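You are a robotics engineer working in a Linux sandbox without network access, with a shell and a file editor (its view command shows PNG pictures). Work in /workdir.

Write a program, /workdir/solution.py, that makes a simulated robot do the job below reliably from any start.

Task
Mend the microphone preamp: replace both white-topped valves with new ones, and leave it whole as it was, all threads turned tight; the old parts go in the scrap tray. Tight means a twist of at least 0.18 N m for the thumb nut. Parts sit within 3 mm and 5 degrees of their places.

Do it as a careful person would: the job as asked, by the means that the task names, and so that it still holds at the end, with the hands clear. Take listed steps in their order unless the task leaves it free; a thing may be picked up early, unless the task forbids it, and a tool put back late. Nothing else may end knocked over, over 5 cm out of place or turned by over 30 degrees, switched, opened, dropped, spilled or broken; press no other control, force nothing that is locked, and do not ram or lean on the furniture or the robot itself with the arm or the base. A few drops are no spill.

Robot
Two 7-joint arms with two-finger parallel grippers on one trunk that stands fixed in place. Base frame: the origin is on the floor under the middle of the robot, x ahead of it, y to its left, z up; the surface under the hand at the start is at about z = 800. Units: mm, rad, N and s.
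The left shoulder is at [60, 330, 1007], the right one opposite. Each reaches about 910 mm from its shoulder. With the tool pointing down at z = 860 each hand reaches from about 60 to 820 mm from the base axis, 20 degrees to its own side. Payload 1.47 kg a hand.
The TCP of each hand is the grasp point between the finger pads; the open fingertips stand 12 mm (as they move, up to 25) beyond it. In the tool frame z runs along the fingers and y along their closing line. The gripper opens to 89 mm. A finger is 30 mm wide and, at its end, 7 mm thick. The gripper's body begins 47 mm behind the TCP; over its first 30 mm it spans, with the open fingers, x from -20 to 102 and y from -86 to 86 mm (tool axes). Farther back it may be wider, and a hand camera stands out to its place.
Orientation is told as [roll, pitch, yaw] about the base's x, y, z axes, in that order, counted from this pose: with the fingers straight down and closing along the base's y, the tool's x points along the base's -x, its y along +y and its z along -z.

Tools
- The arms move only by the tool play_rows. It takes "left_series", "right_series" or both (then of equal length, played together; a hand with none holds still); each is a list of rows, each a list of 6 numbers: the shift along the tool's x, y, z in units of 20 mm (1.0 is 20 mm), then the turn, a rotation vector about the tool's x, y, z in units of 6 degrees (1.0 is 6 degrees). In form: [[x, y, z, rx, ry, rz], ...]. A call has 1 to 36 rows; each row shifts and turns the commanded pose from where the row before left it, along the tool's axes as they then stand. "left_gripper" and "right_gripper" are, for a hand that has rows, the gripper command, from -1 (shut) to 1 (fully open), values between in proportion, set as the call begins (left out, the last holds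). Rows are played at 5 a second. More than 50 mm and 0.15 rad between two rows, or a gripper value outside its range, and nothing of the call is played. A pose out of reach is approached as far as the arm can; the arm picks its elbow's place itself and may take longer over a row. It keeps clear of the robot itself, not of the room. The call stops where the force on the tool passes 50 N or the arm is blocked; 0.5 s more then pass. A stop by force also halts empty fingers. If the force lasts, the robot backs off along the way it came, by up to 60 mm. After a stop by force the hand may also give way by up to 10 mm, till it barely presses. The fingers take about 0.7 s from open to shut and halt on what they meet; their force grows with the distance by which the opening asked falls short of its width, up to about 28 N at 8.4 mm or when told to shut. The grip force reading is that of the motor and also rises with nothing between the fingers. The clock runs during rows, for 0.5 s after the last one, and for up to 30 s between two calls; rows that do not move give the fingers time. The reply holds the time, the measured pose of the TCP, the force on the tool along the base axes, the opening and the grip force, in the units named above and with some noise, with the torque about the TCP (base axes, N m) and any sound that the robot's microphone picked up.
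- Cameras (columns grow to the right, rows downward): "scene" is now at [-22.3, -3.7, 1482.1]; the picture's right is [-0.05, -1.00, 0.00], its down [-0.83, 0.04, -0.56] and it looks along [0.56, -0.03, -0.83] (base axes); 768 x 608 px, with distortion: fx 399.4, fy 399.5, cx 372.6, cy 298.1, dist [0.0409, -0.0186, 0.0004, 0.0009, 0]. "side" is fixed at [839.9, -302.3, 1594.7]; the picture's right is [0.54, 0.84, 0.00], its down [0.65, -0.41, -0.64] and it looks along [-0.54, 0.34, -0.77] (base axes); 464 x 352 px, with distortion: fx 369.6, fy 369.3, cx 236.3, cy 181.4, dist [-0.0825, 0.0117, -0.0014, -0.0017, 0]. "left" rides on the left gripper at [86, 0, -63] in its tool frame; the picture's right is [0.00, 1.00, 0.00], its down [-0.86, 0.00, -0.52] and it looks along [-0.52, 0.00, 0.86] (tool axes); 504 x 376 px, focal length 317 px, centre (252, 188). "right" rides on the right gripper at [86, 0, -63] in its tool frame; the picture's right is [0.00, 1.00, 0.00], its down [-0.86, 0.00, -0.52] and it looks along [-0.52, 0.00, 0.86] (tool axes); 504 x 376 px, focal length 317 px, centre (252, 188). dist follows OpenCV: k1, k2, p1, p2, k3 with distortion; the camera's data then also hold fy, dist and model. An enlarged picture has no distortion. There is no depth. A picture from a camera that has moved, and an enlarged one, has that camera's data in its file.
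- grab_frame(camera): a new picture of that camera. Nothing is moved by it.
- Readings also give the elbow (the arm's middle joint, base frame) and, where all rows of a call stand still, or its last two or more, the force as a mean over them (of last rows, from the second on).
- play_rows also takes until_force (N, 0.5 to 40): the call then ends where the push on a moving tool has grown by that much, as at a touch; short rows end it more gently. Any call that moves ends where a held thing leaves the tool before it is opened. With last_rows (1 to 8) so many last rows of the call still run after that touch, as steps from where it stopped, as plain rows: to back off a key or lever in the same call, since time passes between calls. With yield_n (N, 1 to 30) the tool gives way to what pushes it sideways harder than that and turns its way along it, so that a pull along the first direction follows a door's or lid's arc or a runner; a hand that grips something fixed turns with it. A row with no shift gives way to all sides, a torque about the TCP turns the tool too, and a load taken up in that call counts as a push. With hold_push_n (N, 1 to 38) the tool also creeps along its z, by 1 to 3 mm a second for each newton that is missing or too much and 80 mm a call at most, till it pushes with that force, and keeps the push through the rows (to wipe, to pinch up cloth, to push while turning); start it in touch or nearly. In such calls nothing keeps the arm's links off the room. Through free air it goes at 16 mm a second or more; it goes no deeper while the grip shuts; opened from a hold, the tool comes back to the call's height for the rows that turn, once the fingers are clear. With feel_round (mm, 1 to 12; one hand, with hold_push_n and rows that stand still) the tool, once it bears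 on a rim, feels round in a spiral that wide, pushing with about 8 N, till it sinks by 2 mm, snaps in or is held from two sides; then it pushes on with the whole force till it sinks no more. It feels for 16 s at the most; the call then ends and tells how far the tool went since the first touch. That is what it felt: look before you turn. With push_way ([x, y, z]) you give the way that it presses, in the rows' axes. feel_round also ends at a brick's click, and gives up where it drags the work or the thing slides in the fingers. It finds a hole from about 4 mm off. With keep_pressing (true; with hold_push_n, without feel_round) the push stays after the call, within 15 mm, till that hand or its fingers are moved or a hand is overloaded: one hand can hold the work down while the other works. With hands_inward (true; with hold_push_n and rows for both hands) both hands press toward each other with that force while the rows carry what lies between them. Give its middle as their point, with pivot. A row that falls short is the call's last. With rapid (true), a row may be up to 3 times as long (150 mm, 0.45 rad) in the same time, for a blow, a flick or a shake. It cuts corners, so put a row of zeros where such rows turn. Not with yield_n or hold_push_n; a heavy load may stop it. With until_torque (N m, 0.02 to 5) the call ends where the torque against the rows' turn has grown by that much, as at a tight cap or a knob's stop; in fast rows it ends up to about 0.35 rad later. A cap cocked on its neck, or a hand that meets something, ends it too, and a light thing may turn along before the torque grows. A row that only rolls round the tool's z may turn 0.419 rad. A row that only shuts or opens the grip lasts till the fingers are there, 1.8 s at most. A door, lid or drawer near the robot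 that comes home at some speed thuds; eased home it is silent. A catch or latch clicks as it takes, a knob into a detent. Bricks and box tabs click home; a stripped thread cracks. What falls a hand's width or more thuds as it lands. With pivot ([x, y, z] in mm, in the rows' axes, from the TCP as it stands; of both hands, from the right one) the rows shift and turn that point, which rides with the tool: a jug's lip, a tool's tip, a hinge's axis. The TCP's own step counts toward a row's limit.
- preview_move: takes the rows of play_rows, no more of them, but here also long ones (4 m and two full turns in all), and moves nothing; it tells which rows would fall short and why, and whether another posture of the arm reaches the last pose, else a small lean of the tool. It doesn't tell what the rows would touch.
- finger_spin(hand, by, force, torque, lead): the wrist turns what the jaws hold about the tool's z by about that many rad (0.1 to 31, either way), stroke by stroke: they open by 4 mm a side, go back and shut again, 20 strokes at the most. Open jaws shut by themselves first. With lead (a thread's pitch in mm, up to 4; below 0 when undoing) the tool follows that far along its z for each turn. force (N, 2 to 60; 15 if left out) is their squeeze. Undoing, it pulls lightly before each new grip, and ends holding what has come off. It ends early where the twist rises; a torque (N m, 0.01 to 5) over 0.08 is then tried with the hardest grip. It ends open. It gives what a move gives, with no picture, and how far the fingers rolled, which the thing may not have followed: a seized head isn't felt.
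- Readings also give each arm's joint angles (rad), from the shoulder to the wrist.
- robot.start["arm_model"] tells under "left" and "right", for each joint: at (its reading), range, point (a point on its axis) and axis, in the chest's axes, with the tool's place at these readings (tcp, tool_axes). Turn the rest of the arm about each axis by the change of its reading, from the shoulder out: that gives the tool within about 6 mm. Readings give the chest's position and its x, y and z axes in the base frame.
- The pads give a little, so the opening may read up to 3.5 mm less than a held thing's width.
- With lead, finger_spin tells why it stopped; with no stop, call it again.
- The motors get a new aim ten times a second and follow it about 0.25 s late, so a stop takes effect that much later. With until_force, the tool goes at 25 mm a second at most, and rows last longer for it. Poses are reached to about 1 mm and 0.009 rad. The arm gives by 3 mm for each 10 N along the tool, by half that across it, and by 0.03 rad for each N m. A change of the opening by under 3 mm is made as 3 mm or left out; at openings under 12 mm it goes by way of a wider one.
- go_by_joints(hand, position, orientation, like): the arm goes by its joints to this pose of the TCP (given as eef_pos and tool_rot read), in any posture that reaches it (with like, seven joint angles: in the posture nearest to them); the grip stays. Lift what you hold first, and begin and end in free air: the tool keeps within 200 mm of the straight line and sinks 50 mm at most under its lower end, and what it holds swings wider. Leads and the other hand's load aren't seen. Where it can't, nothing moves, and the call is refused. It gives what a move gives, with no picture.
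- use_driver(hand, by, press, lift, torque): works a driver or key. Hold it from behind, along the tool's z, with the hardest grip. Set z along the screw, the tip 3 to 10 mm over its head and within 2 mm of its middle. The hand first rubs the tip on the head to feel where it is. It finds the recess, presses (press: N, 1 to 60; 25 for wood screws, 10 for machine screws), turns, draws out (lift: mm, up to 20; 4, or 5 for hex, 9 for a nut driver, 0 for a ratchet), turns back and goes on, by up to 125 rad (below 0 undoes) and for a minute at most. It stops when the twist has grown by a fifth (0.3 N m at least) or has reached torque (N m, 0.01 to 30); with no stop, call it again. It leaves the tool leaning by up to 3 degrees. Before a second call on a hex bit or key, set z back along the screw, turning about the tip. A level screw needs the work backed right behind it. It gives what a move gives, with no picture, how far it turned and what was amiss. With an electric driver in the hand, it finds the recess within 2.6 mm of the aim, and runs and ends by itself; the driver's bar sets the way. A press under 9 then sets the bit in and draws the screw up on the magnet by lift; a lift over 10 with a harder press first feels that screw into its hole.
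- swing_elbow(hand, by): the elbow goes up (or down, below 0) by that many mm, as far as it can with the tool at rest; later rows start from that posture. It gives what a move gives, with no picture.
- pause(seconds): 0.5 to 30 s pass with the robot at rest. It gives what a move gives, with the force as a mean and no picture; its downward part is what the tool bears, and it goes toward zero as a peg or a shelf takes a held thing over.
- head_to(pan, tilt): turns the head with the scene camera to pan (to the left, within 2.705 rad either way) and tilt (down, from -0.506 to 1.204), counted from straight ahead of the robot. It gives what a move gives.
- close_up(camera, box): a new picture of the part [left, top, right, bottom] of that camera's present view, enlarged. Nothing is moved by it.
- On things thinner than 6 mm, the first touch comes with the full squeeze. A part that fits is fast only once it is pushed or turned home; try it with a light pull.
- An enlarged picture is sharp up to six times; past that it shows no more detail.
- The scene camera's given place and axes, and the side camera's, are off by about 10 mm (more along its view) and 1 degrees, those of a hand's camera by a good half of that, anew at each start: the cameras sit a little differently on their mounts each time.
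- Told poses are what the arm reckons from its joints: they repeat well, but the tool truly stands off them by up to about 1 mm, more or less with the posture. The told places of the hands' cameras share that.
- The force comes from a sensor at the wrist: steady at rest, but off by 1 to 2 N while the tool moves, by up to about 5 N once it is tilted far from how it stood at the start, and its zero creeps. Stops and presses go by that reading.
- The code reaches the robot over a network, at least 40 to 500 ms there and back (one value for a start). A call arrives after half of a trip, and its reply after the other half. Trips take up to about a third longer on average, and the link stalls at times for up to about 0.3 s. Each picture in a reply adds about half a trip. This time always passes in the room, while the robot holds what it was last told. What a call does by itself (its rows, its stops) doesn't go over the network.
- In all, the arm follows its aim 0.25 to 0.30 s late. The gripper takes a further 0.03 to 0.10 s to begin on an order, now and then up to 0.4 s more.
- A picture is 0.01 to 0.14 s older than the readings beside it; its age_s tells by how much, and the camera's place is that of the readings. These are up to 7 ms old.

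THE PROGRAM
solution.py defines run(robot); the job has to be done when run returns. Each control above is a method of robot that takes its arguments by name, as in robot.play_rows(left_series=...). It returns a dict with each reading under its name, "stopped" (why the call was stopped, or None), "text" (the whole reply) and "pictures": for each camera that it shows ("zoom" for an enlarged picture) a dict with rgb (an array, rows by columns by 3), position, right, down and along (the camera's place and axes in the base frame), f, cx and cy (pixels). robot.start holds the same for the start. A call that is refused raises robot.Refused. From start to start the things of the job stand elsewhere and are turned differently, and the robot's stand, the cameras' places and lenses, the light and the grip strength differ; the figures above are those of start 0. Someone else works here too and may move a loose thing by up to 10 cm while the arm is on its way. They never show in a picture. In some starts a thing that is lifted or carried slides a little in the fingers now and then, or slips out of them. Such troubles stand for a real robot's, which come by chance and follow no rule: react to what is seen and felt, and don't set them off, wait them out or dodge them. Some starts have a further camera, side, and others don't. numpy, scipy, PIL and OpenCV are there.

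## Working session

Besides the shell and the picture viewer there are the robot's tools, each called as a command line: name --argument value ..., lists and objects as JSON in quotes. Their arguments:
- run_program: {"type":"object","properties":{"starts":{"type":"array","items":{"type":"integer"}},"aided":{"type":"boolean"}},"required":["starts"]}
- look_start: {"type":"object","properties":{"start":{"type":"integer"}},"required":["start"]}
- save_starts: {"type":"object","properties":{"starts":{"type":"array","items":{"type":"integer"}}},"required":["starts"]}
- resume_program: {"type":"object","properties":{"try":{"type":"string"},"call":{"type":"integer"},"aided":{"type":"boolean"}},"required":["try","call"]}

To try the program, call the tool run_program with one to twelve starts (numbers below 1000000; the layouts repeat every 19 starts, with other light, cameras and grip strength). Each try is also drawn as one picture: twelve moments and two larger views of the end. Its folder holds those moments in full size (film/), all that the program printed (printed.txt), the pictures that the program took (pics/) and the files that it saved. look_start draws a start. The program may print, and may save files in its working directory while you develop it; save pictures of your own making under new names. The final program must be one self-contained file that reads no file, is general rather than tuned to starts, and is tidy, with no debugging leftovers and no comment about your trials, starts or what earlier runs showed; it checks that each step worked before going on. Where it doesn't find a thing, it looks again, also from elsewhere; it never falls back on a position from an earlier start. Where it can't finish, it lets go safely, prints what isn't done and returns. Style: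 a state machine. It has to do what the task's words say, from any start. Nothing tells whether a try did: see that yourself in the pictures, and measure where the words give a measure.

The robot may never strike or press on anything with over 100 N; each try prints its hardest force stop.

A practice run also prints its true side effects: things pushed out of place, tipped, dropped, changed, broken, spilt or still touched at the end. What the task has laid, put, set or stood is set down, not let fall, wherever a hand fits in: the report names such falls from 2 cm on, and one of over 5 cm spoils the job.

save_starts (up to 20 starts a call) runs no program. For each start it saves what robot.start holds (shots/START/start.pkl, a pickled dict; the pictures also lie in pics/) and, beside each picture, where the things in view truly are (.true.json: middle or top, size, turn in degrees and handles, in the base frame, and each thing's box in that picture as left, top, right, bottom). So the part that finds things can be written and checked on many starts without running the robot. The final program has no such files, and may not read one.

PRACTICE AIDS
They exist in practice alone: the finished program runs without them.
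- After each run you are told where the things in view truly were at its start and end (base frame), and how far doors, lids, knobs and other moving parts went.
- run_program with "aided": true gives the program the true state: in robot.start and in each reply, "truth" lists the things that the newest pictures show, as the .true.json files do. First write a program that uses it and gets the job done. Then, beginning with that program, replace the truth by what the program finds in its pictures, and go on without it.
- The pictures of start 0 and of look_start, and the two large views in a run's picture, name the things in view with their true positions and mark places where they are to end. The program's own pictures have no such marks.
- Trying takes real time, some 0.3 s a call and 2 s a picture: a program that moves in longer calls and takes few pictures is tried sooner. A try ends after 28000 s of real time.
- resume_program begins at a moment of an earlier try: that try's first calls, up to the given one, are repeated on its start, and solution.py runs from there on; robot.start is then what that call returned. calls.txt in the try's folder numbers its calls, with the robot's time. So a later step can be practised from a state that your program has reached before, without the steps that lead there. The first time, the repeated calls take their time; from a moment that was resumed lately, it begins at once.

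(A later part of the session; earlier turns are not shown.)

```bash
cd /workdir; cat > summ.py <<'E'
import json,glob,pickle,sys
for s in range(19):
    th={}
    for f in sorted(glob.glob(f'shots/{s}/pics/*.true.json')):
        for t in json.load(open(f))['things']:
            if 'centre' in t: th[(t['name'],tuple(t['centre']))]=t
    d=pickle.load(open(f'shots/{s}/start.pkl','rb'))
    print('---',s,list(d['pictures']),d['left_eef_pos'],d['right_eef_pos'],d['head pan, tilt'],d['chest position'])
    for k,t in sorted(th.items()):
        print('   ',t['name'],t['centre'],t.get('size'),t.get('yaw'),t.get('tilt'),t.get('foot_top_z'))
E
python3 summ.py
```

```text
--- 0 ['scene', 'right', 'left', 'side'] [352.0, 172.1, 1210.0] [358.4, -158.1, 1222.9] [-0.047, 0.974] [-0.1, -0.0, 1007.0]
    circuit board [510.0, -220.0, 850.0] [120.0, 80.0, 16.0] 180.0 0 [842.0, 858.0]
    circuit board holder [510.0, -220.0, 823.0] [160.0, 100.0, 47.0] 180.0 0 [800.0, 847.0]
    microphone preamp [387.0, -68.0, 869.0] [230.0, 141.0, 138.0] -180.0 0 [800.0, 938.0]
    scrap tray [355.0, 70.0, 815.0] [125.0, 80.0, 30.0] 180.0 0 [800.0, 830.0]
    silver-topped valve [318.0, -44.0, 884.0] [22.0, 22.0, 60.0] -180.0 0 [854.0, 914.0]
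    silver-topped valve [414.0, -44.0, 884.0] [22.0, 22.0, 60.0] -180.0 0 [854.0, 914.0]
    silver-topped valve [485.0, 115.0, 811.0] [22.0, 22.0, 60.0] 18.0 90 [800.0, 822.0]
    silver-topped valve [657.0, 7.0, 811.0] [22.0, 22.0, 60.0] -14.0 90 [800.0, 822.0]
    soldering iron [352.0, -302.0, 841.0] [183.0, 18.0, 18.0] -90.0 15 [830.0, 852.0]
    soldering iron cord [297.0, -270.0, 809.0] None None None None
    soldering iron rest [350.0, -300.0, 825.0] [170.0, 60.0, 50.0] -90.0 0 [800.0, 850.0]
    thumb nut [387.0, -44.0, 934.0] [27.0, 27.0, 15.0] -180.0 0 [927.0, 942.0]
    valve guard [387.0, -44.0, 889.0] [185.0, 51.0, 75.0] -180.0 0 [852.0, 927.0]
    white-topped valve [360.0, -44.0, 884.0] [22.0, 22.0, 60.0] -180.0 0 [854.0, 914.0]
    white-topped valve [456.0, -44.0, 884.0] [22.0, 22.0, 60.0] -180.0 0 [854.0, 914.0]
--- 1 ['scene', 'right', 'left', 'side'] [364.3, 143.0, 1176.2] [345.7, -182.6, 1155.8] [-0.03, 0.88] [-0.1, -0.1, 1007.1]
    circuit board [610.0, -270.0, 850.0] [120.0, 80.0, 16.0] 180.0 0 [842.0, 858.0]
    circuit board holder [610.0, -270.0, 823.0] [160.0, 100.0, 47.0] 180.0 0 [800.0, 847.0]
    microphone preamp [515.0, -119.0, 869.0] [230.0, 141.0, 138.0] 180.0 0 [800.0, 938.0]
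    scrap tray [455.0, 20.0, 815.0] [125.0, 80.0, 30.0] 180.0 0 [800.0, 830.0]
    silver-topped valve [446.0, -94.0, 884.0] [22.0, 22.0, 60.0] 180.0 0 [854.0, 914.0]
    silver-topped valve [542.0, -94.0, 884.0] [22.0, 22.0, 60.0] 180.0 0 [854.0, 914.0]
    silver-topped valve [567.0, -21.0, 811.0] [22.0, 22.0, 60.0] -19.0 90 [800.0, 822.0]
    silver-topped valve [670.0, -5.0, 811.0] [22.0, 22.0, 60.0] -92.0 90 [800.0, 822.0]
    soldering iron [452.0, -352.0, 841.0] [183.0, 18.0, 18.0] -90.0 15 [830.0, 852.0]
    soldering iron cord [397.0, -320.0, 809.0] None None None None
    soldering iron rest [450.0, -350.0, 825.0] [170.0, 60.0, 50.0] -90.0 0 [800.0, 850.0]
    thumb nut [515.0, -94.0, 934.0] [27.0, 27.0, 15.0] 180.0 0 [927.0, 942.0]
    valve guard [515.0, -94.0, 889.0] [185.0, 51.0, 75.0] 180.0 0 [852.0, 927.0]
    white-topped valve [488.0, -94.0, 884.0] [22.0, 22.0, 60.0] 180.0 0 [854.0, 914.0]
    white-topped valve [584.0, -94.0, 884.0] [22.0, 22.0, 60.0] 180.0 0 [854.0, 914.0]
--- 2 ['scene', 'right', 'left', 'side'] [342.0, 189.3, 1227.2] [361.5, -150.4, 1222.9] [0.11, 0.899] [0.1, -0.0, 1007.0]
    circuit board [560.0, -170.0, 850.0] [120.0, 80.0, 16.0] 180.0 0 [842.0, 858.0]
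    microphone preamp [536.0, -29.0, 869.0] [230.0, 141.0, 138.0] 177.0 0 [800.0, 938.0]
    scrap tray [415.0, 114.0, 815.0] [125.0, 80.0, 30.0] -2.0 0 [800.0, 830.0]
    silver-topped valve [332.0, 44.0, 811.0] [22.0, 22.0, 60.0] -172.0 90 [800.0, 822.0]
    silver-topped valve [393.0, 47.0, 811.0] [22.0, 22.0, 60.0] 135.0 90 [800.0, 822.0]
    soldering iron [402.0, -252.0, 841.0] [183.0, 18.0, 18.0] -90.0 15 [830.0, 852.0]
    soldering iron cord [347.0, -220.0, 809.0] None None None None
    soldering iron rest [400.0, -250.0, 825.0] [170.0, 60.0, 50.0] -90.0 0 [800.0, 850.0]
    thumb nut [538.0, -4.0, 934.0] [27.0, 27.0, 15.0] 177.0 0 [927.0, 942.0]
    valve guard [538.0, -4.0, 889.0] [185.0, 51.0, 75.0] 177.0 0 [852.0, 927.0]
--- 3 ['scene', 'right', 'left', 'side'] [360.3, 154.0, 1123.4] [360.1, -154.0, 1178.4] [0.028, 0.965] [0.1, -0.2, 1006.8]
    circuit board [510.0, -220.0, 850.0] [120.0, 80.0, 16.0] 180.0 0 [842.0, 858.0]
    microphone preamp [490.0, -66.0, 869.0] [230.0, 141.0, 138.0] -174.0 0 [800.0, 938.0]
    scrap tray [355.0, 70.0, 815.0] [125.0, 80.0, 30.0] 180.0 0 [800.0, 830.0]
    silver-topped valve [282.0, -88.0, 811.0] [22.0, 22.0, 60.0] 51.0 90 [800.0, 822.0]
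    silver-topped valve [331.0, -32.0, 811.0] [22.0, 22.0, 60.0] 83.0 90 [800.0, 822.0]
    silver-topped valve [419.0, -50.0, 884.0] [22.0, 22.0, 60.0] -174.0 0 [854.0, 914.0]
    silver-topped valve [514.0, -39.0, 884.0] [22.0, 22.0, 60.0] -174.0 0 [854.0, 914.0]
    soldering iron [352.0, -302.0, 841.0] [183.0, 18.0, 18.0] -90.0 15 [830.0, 852.0]
    soldering iron cord [297.0, -270.0, 809.0] None None None None
    soldering iron rest [350.0, -300.0, 825.0] [170.0, 60.0, 50.0] -90.0 0 [800.0, 850.0]
    thumb nut [488.0, -42.0, 934.0] [27.0, 27.0, 15.0] -174.0 0 [927.0, 942.0]
    valve guard [488.0, -42.0, 889.0] [185.0, 51.0, 75.0] -174.0 0 [852.0, 927.0]
    valve holder [500.0, 70.0, 808.0] [100.0, 45.0, 16.0] 180.0 0 [800.0, 816.0]
    white-topped valve [461.0, -45.0, 884.0] [22.0, 22.0, 60.0] -174.0 0 [854.0, 914.0]
    white-topped valve [556.0, -34.0, 884.0] [22.0, 22.0, 60.0] -174.0 0 [854.0, 914.0]
--- 4 ['scene', 'right', 'left', 'side'] [374.6, 114.5, 1125.2] [357.6, -159.3, 1134.0] [0.106, 1.0] [0.0, 0.1, 1007.1]
    circuit board [510.0, -220.0, 850.0] [120.0, 80.0, 16.0] 180.0 0 [842.0, 858.0]
    circuit board holder [510.0, -220.0, 823.0] [160.0, 100.0, 47.0] 180.0 0 [800.0, 847.0]
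    microphone preamp [409.0, -58.0, 869.0] [230.0, 141.0, 138.0] 179.0 0 [800.0, 938.0]
    scrap tray [355.0, 70.0, 815.0] [125.0, 80.0, 30.0] 180.0 0 [800.0, 830.0]
    silver-topped valve [340.0, -32.0, 884.0] [22.0, 22.0, 60.0] 179.0 0 [854.0, 914.0]
    silver-topped valve [555.0, -57.0, 811.0] [22.0, 22.0, 60.0] -146.0 90 [800.0, 822.0]
    silver-topped valve [595.0, 47.0, 811.0] [22.0, 22.0, 60.0] -132.0 90 [800.0, 822.0]
    solder wire reel [540.0, -318.0, 831.0] [60.0, 110.0, 46.0] -90.0 0 [808.0, 854.0]
    soldering iron [352.0, -302.0, 841.0] [183.0, 18.0, 18.0] -90.0 15 [830.0, 852.0]
    soldering iron cord [297.0, -270.0, 809.0] None None None None
    soldering iron rest [350.0, -300.0, 825.0] [170.0, 60.0, 50.0] -90.0 0 [800.0, 850.0]
    thumb nut [409.0, -34.0, 934.0] [27.0, 27.0, 15.0] 179.0 0 [927.0, 942.0]
    valve guard [409.0, -34.0, 889.0] [185.0, 51.0, 75.0] 179.0 0 [852.0, 927.0]
    valve holder [529.0, 102.0, 808.0] [100.0, 45.0, 16.0] 171.0 0 [800.0, 816.0]
    white-topped valve [382.0, -33.0, 884.0] [22.0, 22.0, 60.0] 179.0 0 [854.0, 914.0]
--- 5 ['scene', 'right', 'left', 'side'] [297.3, 255.3, 1209.2] [457.8, -67.1, 1150.2] [0.113, 0.993] [0.0, 0.2, 1007.1]
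    circuit board [460.0, -120.0, 850.0] [120.0, 80.0, 16.0] -180.0 0 [842.0, 858.0]
    circuit board holder [460.0, -120.0, 823.0] [160.0, 100.0, 47.0] -180.0 0 [800.0, 847.0]
    lead tester [660.0, -95.0, 826.0] [150.0, 130.0, 52.0] -180.0 0 [800.0, 852.0]
    lead tester test button [660.0, -90.0, 856.0] None None None None
    microphone preamp [373.0, 36.0, 869.0] [230.0, 141.0, 138.0] 178.0 0 [800.0, 938.0]
    preamp valve [600.0, -245.0, 826.0] [22.0, 22.0, 52.0] 180.0 0 [800.0, 852.0]
    silver-topped valve [305.0, 64.0, 884.0] [22.0, 22.0, 60.0] 178.0 0 [854.0, 914.0]
    silver-topped valve [432.0, 214.0, 811.0] [22.0, 22.0, 60.0] -36.0 90 [800.0, 822.0]
    silver-topped valve [542.0, 150.0, 811.0] [22.0, 22.0, 60.0] -111.0 90 [800.0, 822.0]
    solder reel stand [515.0, -218.0, 833.0] [64.0, 70.0, 66.0] -90.0 0 [800.0, 866.0]
    solder wire reel [490.0, -218.0, 831.0] [60.0, 110.0, 46.0] -90.0 0 [808.0, 854.0]
    soldering iron [302.0, -202.0, 841.0] [183.0, 18.0, 18.0] -90.0 15 [830.0, 852.0]
    soldering iron rest [300.0, -200.0, 825.0] [170.0, 60.0, 50.0] -90.0 0 [800.0, 850.0]
    thumb nut [374.0, 61.0, 934.0] [27.0, 27.0, 15.0] 178.0 0 [927.0, 942.0]
    valve guard [374.0, 61.0, 889.0] [185.0, 51.0, 75.0] 178.0 0 [852.0, 927.0]
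--- 6 ['scene', 'right', 'left', 'side'] [318.1, 39.0, 1153.5] [321.2, -223.6, 1194.4] [-0.108, 0.935] [0.0, 0.1, 1007.0]
    circuit board [510.0, -320.0, 850.0] [120.0, 80.0, 16.0] 180.0 0 [842.0, 858.0]
    circuit board holder [510.0, -320.0, 823.0] [160.0, 100.0, 47.0] 180.0 0 [800.0, 847.0]
    microphone preamp [415.0, -169.0, 869.0] [230.0, 141.0, 138.0] 180.0 0 [800.0, 938.0]
    scrap tray [355.0, -30.0, 815.0] [125.0, 80.0, 30.0] 180.0 0 [800.0, 830.0]
    silver-topped valve [346.0, -144.0, 884.0] [22.0, 22.0, 60.0] 180.0 0 [854.0, 914.0]
    silver-topped valve [442.0, -144.0, 884.0] [22.0, 22.0, 60.0] 180.0 0 [854.0, 914.0]
    silver-topped valve [460.0, 28.0, 811.0] [22.0, 22.0, 60.0] 40.0 90 [800.0, 822.0]
    silver-topped valve [686.0, -158.0, 810.0] [22.0, 22.0, 60.0] -18.0 90 [795.0, 826.0]
    soldering iron [352.0, -402.0, 841.0] [183.0, 18.0, 18.0] -90.0 15 [830.0, 852.0]
    soldering iron cord [297.0, -370.0, 809.0] None None None None
    soldering iron rest [350.0, -400.0, 825.0] [170.0, 60.0, 50.0] -90.0 0 [800.0, 850.0]
    thumb nut [415.0, -144.0, 934.0] [27.0, 27.0, 15.0] 180.0 0 [927.0, 942.0]
    valve guard [415.0, -144.0, 889.0] [185.0, 51.0, 75.0] 180.0 0 [852.0, 927.0]
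    white-topped valve [388.0, -144.0, 884.0] [22.0, 22.0, 60.0] 180.0 0 [854.0, 914.0]
    white-topped valve [484.0, -144.0, 884.0] [22.0, 22.0, 60.0] 180.0 0 [854.0, 914.0]
--- 7 ['scene', 'right', 'left', 'side'] [384.7, 73.3, 1149.0] [348.1, -178.6, 1124.6] [-0.031, 0.878] [-0.0, 0.2, 1006.9]
    circuit board [610.0, -270.0, 850.0] [120.0, 80.0, 16.0] 180.0 0 [842.0, 858.0]
    circuit board holder [610.0, -270.0, 823.0] [160.0, 100.0, 47.0] 180.0 0 [800.0, 847.0]
    microphone preamp [515.0, -119.0, 869.0] [230.0, 141.0, 138.0] 180.0 0 [800.0, 938.0]
    scrap tray [455.0, 20.0, 815.0] [125.0, 80.0, 30.0] 180.0 0 [800.0, 830.0]
    silver-topped valve [446.0, -94.0, 884.0] [22.0, 22.0, 60.0] 180.0 0 [854.0, 914.0]
    silver-topped valve [665.0, -92.0, 811.0] [22.0, 22.0, 60.0] -100.0 90 [800.0, 822.0]
    silver-topped valve [689.0, 60.0, 811.0] [22.0, 22.0, 60.0] 28.0 90 [800.0, 822.0]
    soldering iron [452.0, -352.0, 841.0] [183.0, 18.0, 18.0] -90.0 15 [830.0, 852.0]
    soldering iron cord [397.0, -320.0, 809.0] None None None None
    soldering iron rest [450.0, -350.0, 825.0] [170.0, 60.0, 50.0] -90.0 0 [800.0, 850.0]
    thumb nut [515.0, -94.0, 934.0] [27.0, 27.0, 15.0] 180.0 0 [927.0, 942.0]
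    tip temperature knob [452.0, -501.0, 846.0] None None None None
    valve guard [515.0, -94.0, 889.0] [185.0, 51.0, 75.0] 180.0 0 [852.0, 927.0]
    valve holder [600.0, 20.0, 808.0] [100.0, 45.0, 16.0] 180.0 0 [800.0, 816.0]
    white-topped valve [488.0, -94.0, 884.0] [22.0, 22.0, 60.0] 180.0 0 [854.0, 914.0]
--- 8 ['scene', 'right', 'left', 'side'] [369.3, 131.0, 1175.0] [367.9, -135.1, 1154.4] [-0.045, 0.929] [0.0, -0.0, 1007.2]
    circuit board [560.0, -220.0, 850.0] [120.0, 80.0, 16.0] 180.0 0 [842.0, 858.0]
    circuit board holder [560.0, -220.0, 823.0] [160.0, 100.0, 47.0] 180.0 0 [800.0, 847.0]
    microphone preamp [445.0, -62.0, 869.0] [230.0, 141.0, 138.0] 177.0 0 [800.0, 938.0]
    scrap tray [405.0, 70.0, 815.0] [125.0, 80.0, 30.0] 180.0 0 [800.0, 830.0]
    silver-topped valve [560.0, 118.0, 811.0] [22.0, 22.0, 60.0] -23.0 90 [800.0, 822.0]
    silver-topped valve [648.0, 90.0, 811.0] [22.0, 22.0, 60.0] -51.0 90 [800.0, 822.0]
    solder wire reel [590.0, -318.0, 831.0] [60.0, 110.0, 46.0] -90.0 0 [808.0, 854.0]
    soldering iron [402.0, -302.0, 841.0] [183.0, 18.0, 18.0] -90.0 15 [830.0, 852.0]
    soldering iron cord [347.0, -270.0, 809.0] None None None None
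    soldering iron rest [400.0, -300.0, 825.0] [170.0, 60.0, 50.0] -90.0 0 [800.0, 850.0]
    thumb nut [446.0, -38.0, 934.0] [27.0, 27.0, 15.0] 177.0 0 [927.0, 942.0]
    tip temperature knob [402.0, -451.0, 846.0] None None None None
    valve guard [446.0, -38.0, 889.0] [185.0, 51.0, 75.0] 177.0 0 [852.0, 927.0]
    valve holder [550.0, 70.0, 808.0] [100.0, 45.0, 16.0] 180.0 0 [800.0, 816.0]
--- 9 ['scene', 'right', 'left', 'side'] [370.8, 125.7, 1128.9] [341.9, -190.3, 1190.7] [0.038, 0.885] [-0.0, 0.0, 1007.1]
    circuit board [610.0, -220.0, 850.0] [120.0, 80.0, 16.0] 180.0 0 [842.0, 858.0]
    microphone preamp [515.0, -69.0, 869.0] [230.0, 141.0, 138.0] 180.0 0 [800.0, 938.0]
    scrap tray [455.0, 70.0, 815.0] [125.0, 80.0, 30.0] 180.0 0 [800.0, 830.0]
    silver-topped valve [446.0, -44.0, 884.0] [22.0, 22.0, 60.0] 180.0 0 [854.0, 914.0]
    silver-topped valve [682.0, 31.0, 810.0] [22.0, 22.0, 60.0] -105.0 90 [795.0, 826.0]
    silver-topped valve [744.0, 12.0, 811.0] [22.0, 22.0, 60.0] -130.0 90 [800.0, 822.0]
    soldering iron [452.0, -302.0, 841.0] [183.0, 18.0, 18.0] -90.0 15 [830.0, 852.0]
    soldering iron cord [397.0, -270.0, 809.0] None None None None
    soldering iron rest [450.0, -300.0, 825.0] [170.0, 60.0, 50.0] -90.0 0 [800.0, 850.0]
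    thumb nut [515.0, -44.0, 934.0] [27.0, 27.0, 15.0] 180.0 0 [927.0, 942.0]
    tip temperature knob [452.0, -451.0, 846.0] None None None None
    valve guard [515.0, -44.0, 889.0] [185.0, 51.0, 75.0] 180.0 0 [852.0, 927.0]
    valve holder [633.0, 73.0, 808.0] [100.0, 45.0, 16.0] -170.0 0 [800.0, 816.0]
    white-topped valve [488.0, -44.0, 884.0] [22.0, 22.0, 60.0] 180.0 0 [854.0, 914.0]
--- 10 ['scene', 'right', 'left', 'side'] [376.5, 106.1, 1210.2] [335.9, -201.4, 1200.0] [-0.009, 0.944] [-0.0, -0.1, 1006.9]
    circuit board [510.0, -270.0, 850.0] [120.0, 80.0, 16.0] 180.0 0 [842.0, 858.0]
    circuit board holder [510.0, -270.0, 823.0] [160.0, 100.0, 47.0] 180.0 0 [800.0, 847.0]
    microphone preamp [497.0, -117.0, 869.0] [230.0, 141.0, 138.0] -177.0 0 [800.0, 938.0]
    scrap tray [355.0, 20.0, 815.0] [125.0, 80.0, 30.0] 180.0 0 [800.0, 830.0]
    silver-topped valve [305.0, -82.0, 811.0] [22.0, 22.0, 60.0] 73.0 90 [800.0, 822.0]
    silver-topped valve [427.0, -96.0, 884.0] [22.0, 22.0, 60.0] -177.0 0 [854.0, 914.0]
    silver-topped valve [458.0, 75.0, 811.0] [22.0, 22.0, 60.0] 156.0 90 [800.0, 822.0]
    soldering iron [352.0, -352.0, 841.0] [183.0, 18.0, 18.0] -90.0 15 [830.0, 852.0]
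    soldering iron cord [297.0, -320.0, 809.0] None None None None
    soldering iron rest [350.0, -350.0, 825.0] [170.0, 60.0, 50.0] -90.0 0 [800.0, 850.0]
    thumb nut [496.0, -93.0, 934.0] [27.0, 27.0, 15.0] -177.0 0 [927.0, 942.0]
    valve guard [496.0, -93.0, 889.0] [185.0, 51.0, 75.0] -177.0 0 [852.0, 927.0]
    valve holder [500.0, 20.0, 808.0] [100.0, 45.0, 16.0] 180.0 0 [800.0, 816.0]
--- 11 ['scene', 'right', 'left', 'side'] [347.6, 180.6, 1159.3] [378.9, -98.8, 1144.4] [0.105, 0.866] [0.0, -0.1, 1007.0]
    circuit board [610.0, -170.0, 850.0] [120.0, 80.0, 16.0] 180.0 0 [842.0, 858.0]
    circuit board holder [610.0, -170.0, 823.0] [160.0, 100.0, 47.0] 180.0 0 [800.0, 847.0]
    microphone preamp [532.0, -10.0, 869.0] [230.0, 141.0, 138.0] 180.0 0 [800.0, 938.0]
    scrap tray [451.0, 131.0, 815.0] [125.0, 80.0, 30.0] -14.0 0 [800.0, 830.0]
    silver-topped valve [702.0, 174.0, 811.0] [22.0, 22.0, 60.0] 117.0 90 [800.0, 822.0]
    silver-topped valve [703.0, 95.0, 811.0] [22.0, 22.0, 60.0] -99.0 90 [800.0, 822.0]
    soldering iron [452.0, -252.0, 841.0] [183.0, 18.0, 18.0] -90.0 15 [830.0, 852.0]
    soldering iron cord [397.0, -220.0, 809.0] None None None None
    soldering iron rest [450.0, -250.0, 825.0] [170.0, 60.0, 50.0] -90.0 0 [800.0, 850.0]
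    soldering station power switch [520.0, -399.0, 841.0] None None None None
    thumb nut [532.0, 14.0, 934.0] [27.0, 27.0, 15.0] 180.0 0 [927.0, 942.0]
    tip temperature knob [452.0, -401.0, 846.0] None None None None
    valve guard [532.0, 14.0, 889.0] [185.0, 51.0, 75.0] 180.0 0 [852.0, 927.0]
    valve holder [600.0, 120.0, 808.0] [100.0, 45.0, 16.0] 180.0 0 [800.0, 816.0]
--- 12 ['scene', 'right', 'left', 'side'] [363.9, 143.2, 1133.6] [374.9, -113.3, 1161.8] [-0.007, 0.96] [-0.1, -0.1, 1007.0]
    circuit board [510.0, -170.0, 850.0] [120.0, 80.0, 16.0] -180.0 0 [842.0, 858.0]
    circuit board holder [510.0, -170.0, 823.0] [160.0, 100.0, 47.0] -180.0 0 [800.0, 847.0]
    microphone preamp [415.0, -19.0, 869.0] [230.0, 141.0, 138.0] -180.0 0 [800.0, 938.0]
    scrap tray [355.0, 120.0, 815.0] [125.0, 80.0, 30.0] 180.0 0 [800.0, 830.0]
    silver-topped valve [346.0, 6.0, 884.0] [22.0, 22.0, 60.0] -180.0 0 [854.0, 914.0]
    silver-topped valve [590.0, 93.0, 811.0] [22.0, 22.0, 60.0] 32.0 90 [800.0, 822.0]
    silver-topped valve [592.0, 26.0, 811.0] [22.0, 22.0, 60.0] -91.0 90 [800.0, 822.0]
    solder wire reel [540.0, -268.0, 831.0] [60.0, 110.0, 46.0] -90.0 0 [808.0, 854.0]
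    soldering iron [352.0, -252.0, 841.0] [183.0, 18.0, 18.0] -90.0 15 [830.0, 852.0]
    soldering iron cord [297.0, -220.0, 809.0] None None None None
    soldering iron rest [350.0, -250.0, 825.0] [170.0, 60.0, 50.0] -90.0 0 [800.0, 850.0]
    thumb nut [415.0, 6.0, 934.0] [27.0, 27.0, 15.0] -180.0 0 [927.0, 942.0]
    tip temperature knob [352.0, -401.0, 846.0] None None None None
    valve guard [415.0, 6.0, 889.0] [185.0, 51.0, 75.0] -180.0 0 [852.0, 927.0]
    valve holder [500.0, 120.0, 808.0] [100.0, 45.0, 16.0] -180.0 0 [800.0, 816.0]
--- 13 ['scene', 'right', 'left', 'side'] [371.5, 124.6, 1142.6] [348.5, -178.4, 1168.4] [-0.115, 0.883] [-0.2, -0.1, 1006.9]
    circuit board [610.0, -220.0, 850.0] [120.0, 80.0, 16.0] 180.0 0 [842.0, 858.0]
    circuit board holder [610.0, -220.0, 823.0] [160.0, 100.0, 47.0] 180.0 0 [800.0, 847.0]
    microphone preamp [515.0, -69.0, 869.0] [230.0, 141.0, 138.0] 180.0 0 [800.0, 938.0]
    scrap tray [455.0, 70.0, 815.0] [125.0, 80.0, 30.0] 180.0 0 [800.0, 830.0]
    silver-topped valve [620.0, 132.0, 811.0] [22.0, 22.0, 60.0] 141.0 90 [800.0, 822.0]
    silver-topped valve [698.0, 93.0, 811.0] [22.0, 22.0, 60.0] 106.0 90 [800.0, 822.0]
    soldering iron [452.0, -302.0, 841.0] [183.0, 18.0, 18.0] -90.0 15 [830.0, 852.0]
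    soldering iron cord [397.0, -270.0, 809.0] None None None None
    soldering iron rest [450.0, -300.0, 825.0] [170.0, 60.0, 50.0] -90.0 0 [800.0, 850.0]
    thumb nut [515.0, -44.0, 934.0] [27.0, 27.0, 15.0] 180.0 0 [927.0, 942.0]
    tip temperature knob [452.0, -451.0, 846.0] None None None None
    valve guard [515.0, -44.0, 889.0] [185.0, 51.0, 75.0] 180.0 0 [852.0, 927.0]
    valve holder [600.0, 70.0, 808.0] [100.0, 45.0, 16.0] 180.0 0 [800.0, 816.0]
--- 14 ['scene', 'right', 'left', 'side'] [331.1, 208.6, 1138.5] [370.1, -127.5, 1216.2] [0.14, 0.93] [0.2, 0.0, 1007.1]
    circuit board [560.0, -170.0, 850.0] [120.0, 80.0, 16.0] 180.0 0 [842.0, 858.0]
    microphone preamp [453.0, -2.0, 869.0] [230.0, 141.0, 138.0] 180.0 0 [800.0, 938.0]
    scrap tray [394.0, 137.0, 815.0] [125.0, 80.0, 30.0] 180.0 0 [800.0, 830.0]
    silver-topped valve [384.0, 23.0, 884.0] [22.0, 22.0, 60.0] 180.0 0 [854.0, 914.0]
    silver-topped valve [480.0, 22.0, 884.0] [22.0, 22.0, 60.0] 180.0 0 [854.0, 914.0]
    silver-topped valve [484.0, 99.0, 811.0] [22.0, 22.0, 60.0] 131.0 90 [800.0, 822.0]
    silver-topped valve [620.0, 105.0, 811.0] [22.0, 22.0, 60.0] 83.0 90 [800.0, 822.0]
    soldering iron [402.0, -252.0, 841.0] [183.0, 18.0, 18.0] -90.0 15 [830.0, 852.0]
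    soldering iron cord [347.0, -220.0, 809.0] None None None None
    soldering iron rest [400.0, -250.0, 825.0] [170.0, 60.0, 50.0] -90.0 0 [800.0, 850.0]
    thumb nut [453.0, 22.0, 934.0] [27.0, 27.0, 15.0] 180.0 0 [927.0, 942.0]
    valve guard [453.0, 22.0, 889.0] [185.0, 51.0, 75.0] 180.0 0 [852.0, 927.0]
    valve holder [539.0, 136.0, 808.0] [100.0, 45.0, 16.0] 180.0 0 [800.0, 816.0]
    white-topped valve [426.0, 22.0, 884.0] [22.0, 22.0, 60.0] 180.0 0 [854.0, 914.0]
    white-topped valve [522.0, 22.0, 884.0] [22.0, 22.0, 60.0] 180.0 0 [854.0, 914.0]
--- 15 ['scene', 'right', 'left', 'side'] [376.9, 106.3, 1193.8] [345.7, -183.0, 1145.6] [-0.014, 0.963] [0.1, -0.1, 1007.0]
    circuit board [510.0, -220.0, 850.0] [120.0, 80.0, 16.0] 180.0 0 [842.0, 858.0]
    circuit board holder [510.0, -220.0, 823.0] [160.0, 100.0, 47.0] 180.0 0 [800.0, 847.0]
    microphone preamp [409.0, -62.0, 869.0] [230.0, 141.0, 138.0] 178.0 0 [800.0, 938.0]
    scrap tray [355.0, 70.0, 815.0] [125.0, 80.0, 30.0] 180.0 0 [800.0, 830.0]
    silver-topped valve [341.0, -35.0, 884.0] [22.0, 22.0, 60.0] 178.0 0 [854.0, 914.0]
    silver-topped valve [571.0, -72.0, 811.0] [22.0, 22.0, 60.0] 37.0 90 [800.0, 822.0]
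    silver-topped valve [580.0, 75.0, 811.0] [22.0, 22.0, 60.0] -5.0 90 [800.0, 822.0]
    solder wire reel [540.0, -318.0, 831.0] [60.0, 110.0, 46.0] -90.0 0 [808.0, 854.0]
    soldering iron [352.0, -302.0, 841.0] [183.0, 18.0, 18.0] -90.0 15 [830.0, 852.0]
    soldering iron cord [297.0, -270.0, 809.0] None None None None
    soldering iron rest [350.0, -300.0, 825.0] [170.0, 60.0, 50.0] -90.0 0 [800.0, 850.0]
    soldering station power switch [420.0, -449.0, 841.0] None None None None
    thumb nut [410.0, -37.0, 934.0] [27.0, 27.0, 15.0] 178.0 0 [927.0, 942.0]
    tip temperature knob [352.0, -451.0, 846.0] None None None None
    valve guard [410.0, -37.0, 889.0] [185.0, 51.0, 75.0] 178.0 0 [852.0, 927.0]
--- 16 ['scene', 'right', 'left', 'side'] [366.6, 137.7, 1139.6] [348.0, -179.9, 1220.5] [-0.017, 0.84] [0.0, 0.0, 1007.1]
    microphone preamp [565.0, -119.0, 869.0] [230.0, 141.0, 138.0] 180.0 0 [800.0, 938.0]
    scrap tray [505.0, 20.0, 815.0] [125.0, 80.0, 30.0] 180.0 0 [800.0, 830.0]
    silver-topped valve [496.0, -94.0, 884.0] [22.0, 22.0, 60.0] 180.0 0 [854.0, 914.0]
    silver-topped valve [592.0, -94.0, 884.0] [22.0, 22.0, 60.0] 180.0 0 [854.0, 914.0]
    silver-topped valve [633.0, 49.0, 810.0] [22.0, 22.0, 60.0] 57.0 90 [797.0, 824.0]
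    silver-topped valve [727.0, 88.0, 811.0] [22.0, 22.0, 60.0] -22.0 90 [800.0, 822.0]
    soldering iron [502.0, -352.0, 841.0] [183.0, 18.0, 18.0] -90.0 15 [830.0, 852.0]
    soldering iron cord [447.0, -320.0, 809.0] None None None None
    thumb nut [565.0, -94.0, 934.0] [27.0, 27.0, 15.0] 180.0 0 [927.0, 942.0]
    valve guard [565.0, -94.0, 889.0] [185.0, 51.0, 75.0] 180.0 0 [852.0, 927.0]
    white-topped valve [538.0, -94.0, 884.0] [22.0, 22.0, 60.0] 180.0 0 [854.0, 914.0]
    white-topped valve [634.0, -94.0, 884.0] [22.0, 22.0, 60.0] 180.0 0 [854.0, 914.0]
--- 17 ['scene', 'right', 'left', 'side'] [357.3, 160.1, 1144.6] [364.5, -142.7, 1174.2] [-0.044, 0.977] [0.1, -0.1, 1006.9]
    circuit board [510.0, -170.0, 850.0] [120.0, 80.0, 16.0] 180.0 0 [842.0, 858.0]
    circuit board holder [510.0, -170.0, 823.0] [160.0, 100.0, 47.0] 180.0 0 [800.0, 847.0]
    microphone preamp [400.0, -12.0, 869.0] [230.0, 141.0, 138.0] 178.0 0 [800.0, 938.0]
    scrap tray [355.0, 120.0, 815.0] [125.0, 80.0, 30.0] 180.0 0 [800.0, 830.0]
    silver-topped valve [332.0, 14.0, 884.0] [22.0, 22.0, 60.0] 178.0 0 [854.0, 914.0]
    silver-topped valve [561.0, 24.0, 811.0] [22.0, 22.0, 60.0] 72.0 90 [800.0, 822.0]
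    silver-topped valve [615.0, 143.0, 811.0] [22.0, 22.0, 60.0] 127.0 90 [800.0, 822.0]
    solder wire reel [540.0, -268.0, 831.0] [60.0, 110.0, 46.0] -90.0 0 [808.0, 854.0]
    soldering iron [352.0, -252.0, 841.0] [183.0, 18.0, 18.0] -90.0 15 [830.0, 852.0]
    soldering iron cord [297.0, -220.0, 809.0] None None None None
    soldering iron rest [350.0, -250.0, 825.0] [170.0, 60.0, 50.0] -90.0 0 [800.0, 850.0]
    thumb nut [401.0, 12.0, 934.0] [27.0, 27.0, 15.0] 178.0 0 [927.0, 942.0]
    tip temperature knob [352.0, -401.0, 846.0] None None None None
    valve guard [401.0, 12.0, 889.0] [185.0, 51.0, 75.0] 178.0 0 [852.0, 927.0]
    valve holder [548.0, 125.0, 808.0] [100.0, 45.0, 16.0] 176.0 0 [800.0, 816.0]
--- 18 ['scene', 'right', 'left', 'side'] [363.3, 145.9, 1138.1] [338.7, -196.0, 1164.3] [-0.117, 0.892] [-0.1, -0.2, 1007.1]
    circuit board [560.0, -270.0, 850.0] [120.0, 80.0, 16.0] 180.0 0 [842.0, 858.0]
    circuit board holder [560.0, -270.0, 823.0] [160.0, 100.0, 47.0] 180.0 0 [800.0, 847.0]
    microphone preamp [526.0, -126.0, 869.0] [230.0, 141.0, 138.0] -176.0 0 [800.0, 938.0]
    scrap tray [405.0, 20.0, 815.0] [125.0, 80.0, 30.0] 180.0 0 [800.0, 830.0]
    silver-topped valve [456.0, -107.0, 884.0] [22.0, 22.0, 60.0] -176.0 0 [854.0, 914.0]
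    silver-topped valve [551.0, -100.0, 884.0] [22.0, 22.0, 60.0] -176.0 0 [854.0, 914.0]
    silver-topped valve [553.0, 58.0, 811.0] [22.0, 22.0, 60.0] 2.0 90 [800.0, 822.0]
    silver-topped valve [654.0, -4.0, 810.0] [22.0, 22.0, 60.0] -25.0 90 [797.0, 824.0]
    soldering iron [402.0, -352.0, 841.0] [183.0, 18.0, 18.0] -90.0 15 [830.0, 852.0]
    soldering iron cord [347.0, -320.0, 809.0] None None None None
    soldering iron rest [400.0, -350.0, 825.0] [170.0, 60.0, 50.0] -90.0 0 [800.0, 850.0]
    thumb nut [525.0, -102.0, 934.0] [27.0, 27.0, 15.0] -176.0 0 [927.0, 942.0]
    valve guard [525.0, -102.0, 889.0] [185.0, 51.0, 75.0] -176.0 0 [852.0, 927.0]
    white-topped valve [498.0, -104.0, 884.0] [22.0, 22.0, 60.0] -176.0 0 [854.0, 914.0]
    white-topped valve [593.0, -96.0, 884.0] [22.0, 22.0, 60.0] -176.0 0 [854.0, 914.0]
```

```bash
cd /workdir; mkdir -p v; python3 -c "
from PIL import Image
import pickle
for k in range(4):
    im=Image.new('RGB',(768*3,608*2))
    for i in range(6):
        s=k*6+i
        if s>18: break
        d=pickle.load(open(f'shots/{s}/start.pkl','rb'))
        im.paste(Image.fromarray(d['pictures']['scene']['rgb']),((i%3)*768,(i//3)*608))
    im.save(f'v/m{k}.png')
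"
```

```text
(no output)
```

View /workdir/v/m0.png

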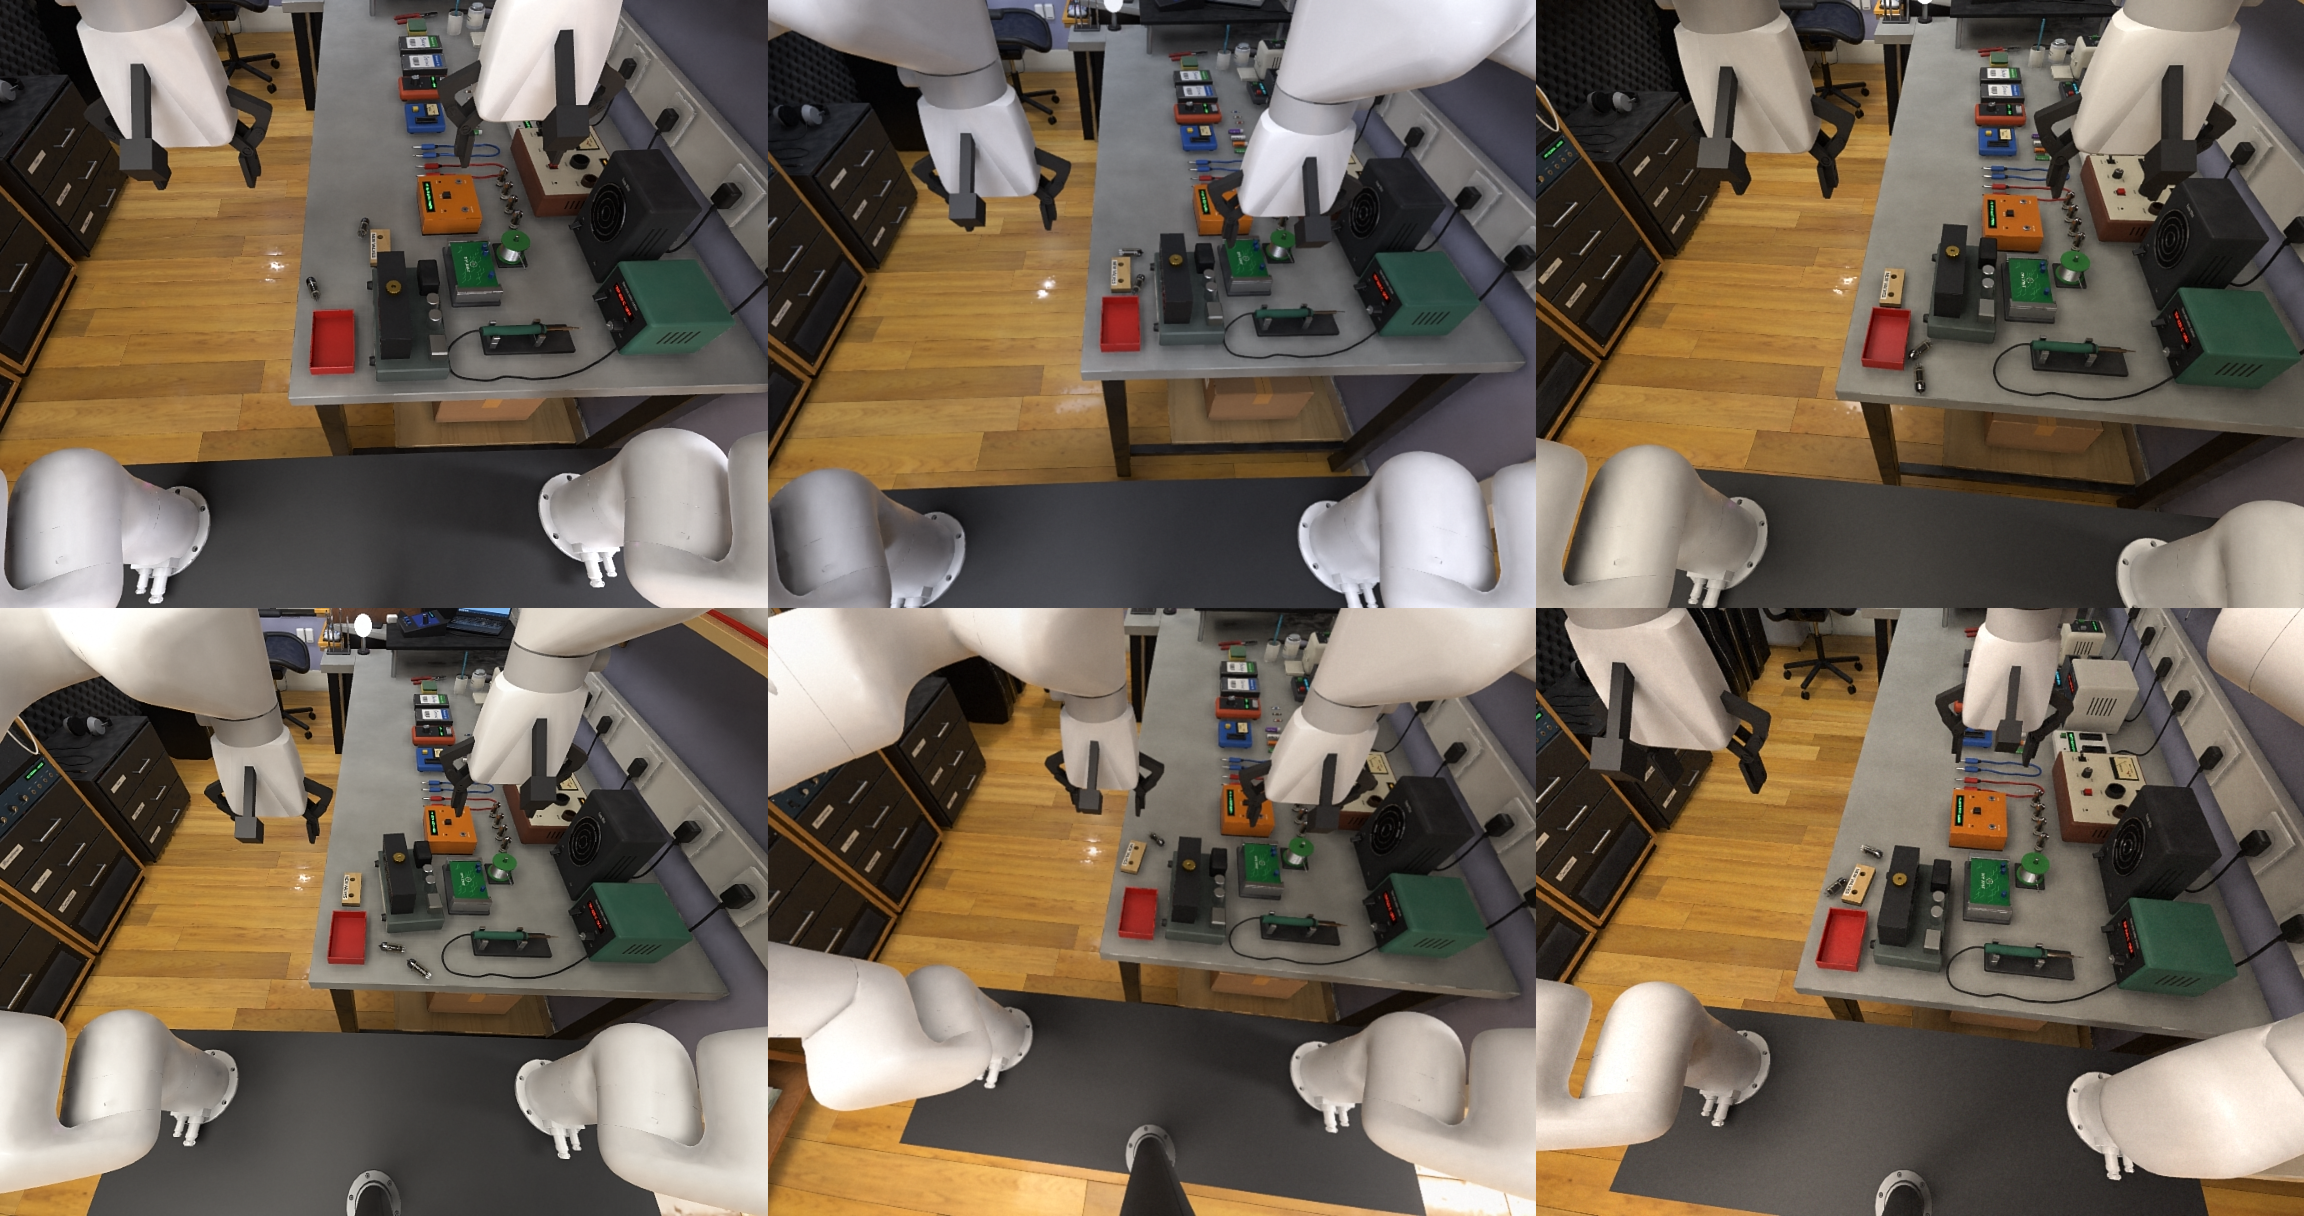

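```bash
cd /workdir; cat > lib0.py <<'E'
import numpy as np, cv2, pickle
from scipy.spatial.transform import Rotation as Rot
np.set_printoptions(precision=2, suppress=True, linewidth=160)
R0 = np.diag([-1.0, 1.0, -1.0])
def rpy(r=0, p=0, y=0):
    return Rot.from_euler('xyz', [r, p, y]).as_matrix() @ R0
def to_rpy(R):
    return Rot.from_matrix(R @ R0).as_euler('xyz')
D = np.pi / 180
class Bot:
    def __init__(s, robot):
        s.r = robot; s.last = robot.start; s.n = 0; s.truth = {}
        s.note(robot.start)
    def note(s, rep):
        s.last = rep
        if 'truth' in rep:
            s.tr = rep['truth']
        return rep
    def pose(s, h):
        return np.array(s.last[h + '_eef_pos'], float), rpy(*s.last[h + '_tool_rot'])
    def rows(s, p0, Ra, p1, Rb, step=40., ang=0.13, n=None):
        rv = Rot.from_matrix(Ra.T @ Rb).as_rotvec()
        if n is None:
            n = int(max(1, np.ceil(np.linalg.norm(p1 - p0) / step), np.ceil(np.linalg.norm(rv) / ang)))
        out = []; R = Ra
        for i in range(n):
            out.append(list(R.T @ (p1 - p0) / n / 20) + list(rv / n / (6 * D)))
            R = R @ Rot.from_rotvec(rv / n).as_matrix()
        return [[float(v) for v in r] for r in out]
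    def move(s, h, p=None, R=None, grip=None, step=40., ang=0.13, n=None, tail=0, **kw):
        p0, Ra = s.pose(h)
        p = p0 if p is None else np.array(p, float)
        R = Ra if R is None else R
        rows = s.rows(p0, Ra, p, R, step, ang, n) + [[0.] * 6] * tail
        while rows:
            a = {h + '_series': rows[:36]}; rows = rows[36:]
            if grip is not None: a[h + '_gripper'] = grip
            rep = s.note(s.r.play_rows(**a, **kw))
            if rep['stopped']: break
        q, Rq = s.pose(h)
        print(f"{h} t={rep['time']} want", p, 'err', q - p, 'rerr', Rot.from_matrix(Rq @ R.T).as_rotvec() / D, 'F', rep[h + '_force'], 'T', rep[h + '_wrist_torque'], 'w', rep[h + '_gripper_width'], rep[h + '_grasp_force'], rep['stopped'], list(rep.get('pictures', {})))
        return rep
    def call(s, name, **kw):
        rep = s.note(getattr(s.r, name)(**kw))
        return rep
    def save(s, name, pic):
        cv2.imwrite(name + '.png', pic['rgb'][:, :, ::-1])
        pickle.dump(pic, open(name + '.pkl', 'wb'))
    def snap(s, cam, name, box=None):
        if box is None:
            rep = s.r.grab_frame(camera=cam); pic = rep['pictures'][cam]
        else:
            rep = s.r.close_up(camera=cam, box=box); pic = rep['pictures']['zoom']
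        if 'truth' in rep: pic['truth'] = rep['truth']
        s.save(name, pic)
        return pic
def project(pic, P):
    d = np.asarray(P, float) - pic['position']
    z = d @ pic['along']
    return np.stack([pic['cx'] + pic['f'] * (d @ pic['right']) / z, pic['cy'] + pic['f'] * (d @ pic['down']) / z], -1)
CAM = np.array([86., 0, -63]); ALONG = np.array([-0.5175, 0, 0.8557])
def look_pose(target, dist, R):
    "TCP place so that the hand camera looks at target from dist"
    return np.array(target, float) - R @ ALONG * dist - R @ CAM
E
cat > ex1.py <<'E'
def run(robot):
    b = Bot(robot)
    print(robot.start.get('truth'))
    h = 'left'
    rep = b.move('right', [330, -330, 1200])
    print(rep['text'])
    R = rpy(0, 0, 0)
    for name, tgt, dist in [('valveA', [485, 115, 811], 220), ('valveB', [657, 7, 811], 260), ('holder', [570, -15, 816], 300), ('nut', [387, -44, 934], 200)]:
        R = rpy(0, 25 * D, 0)
        b.move(h, look_pose(tgt, dist, R) , R)
        pic = b.snap(h, name)
        u, v = project(pic, tgt)
        z = b.snap(h, name + '_z', [u - 63, v - 47, u + 63, v + 47])
        print(name, {k: (v if k != 'rgb' else v.shape) for k, v in z.items() if k != 'truth'})
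    R = rpy(-35 * D, 0, 0)
    b.move(h, [387, 100, 1100], R)
    b.move(h, look_pose([387, -44, 890], 260, R), R)
    b.snap(h, 'side1')
    R = rpy(0, 25 * D, -90 * D)
    b.move(h, [387, 100, 1100], rpy(0, 0, -90 * D))
    R = Rot.from_euler('z', -90 * D).as_matrix() @ rpy(0, -20 * D, 0)
    b.move(h, look_pose([387, -44, 890], 260, R), R)
    b.snap(h, 'side2')
    b.snap(h, 'side2z', [126, 94, 378, 282])
    print(b.last['text'])
E
cat lib0.py ex1.py > solution.py
```

```text
(no output)
```

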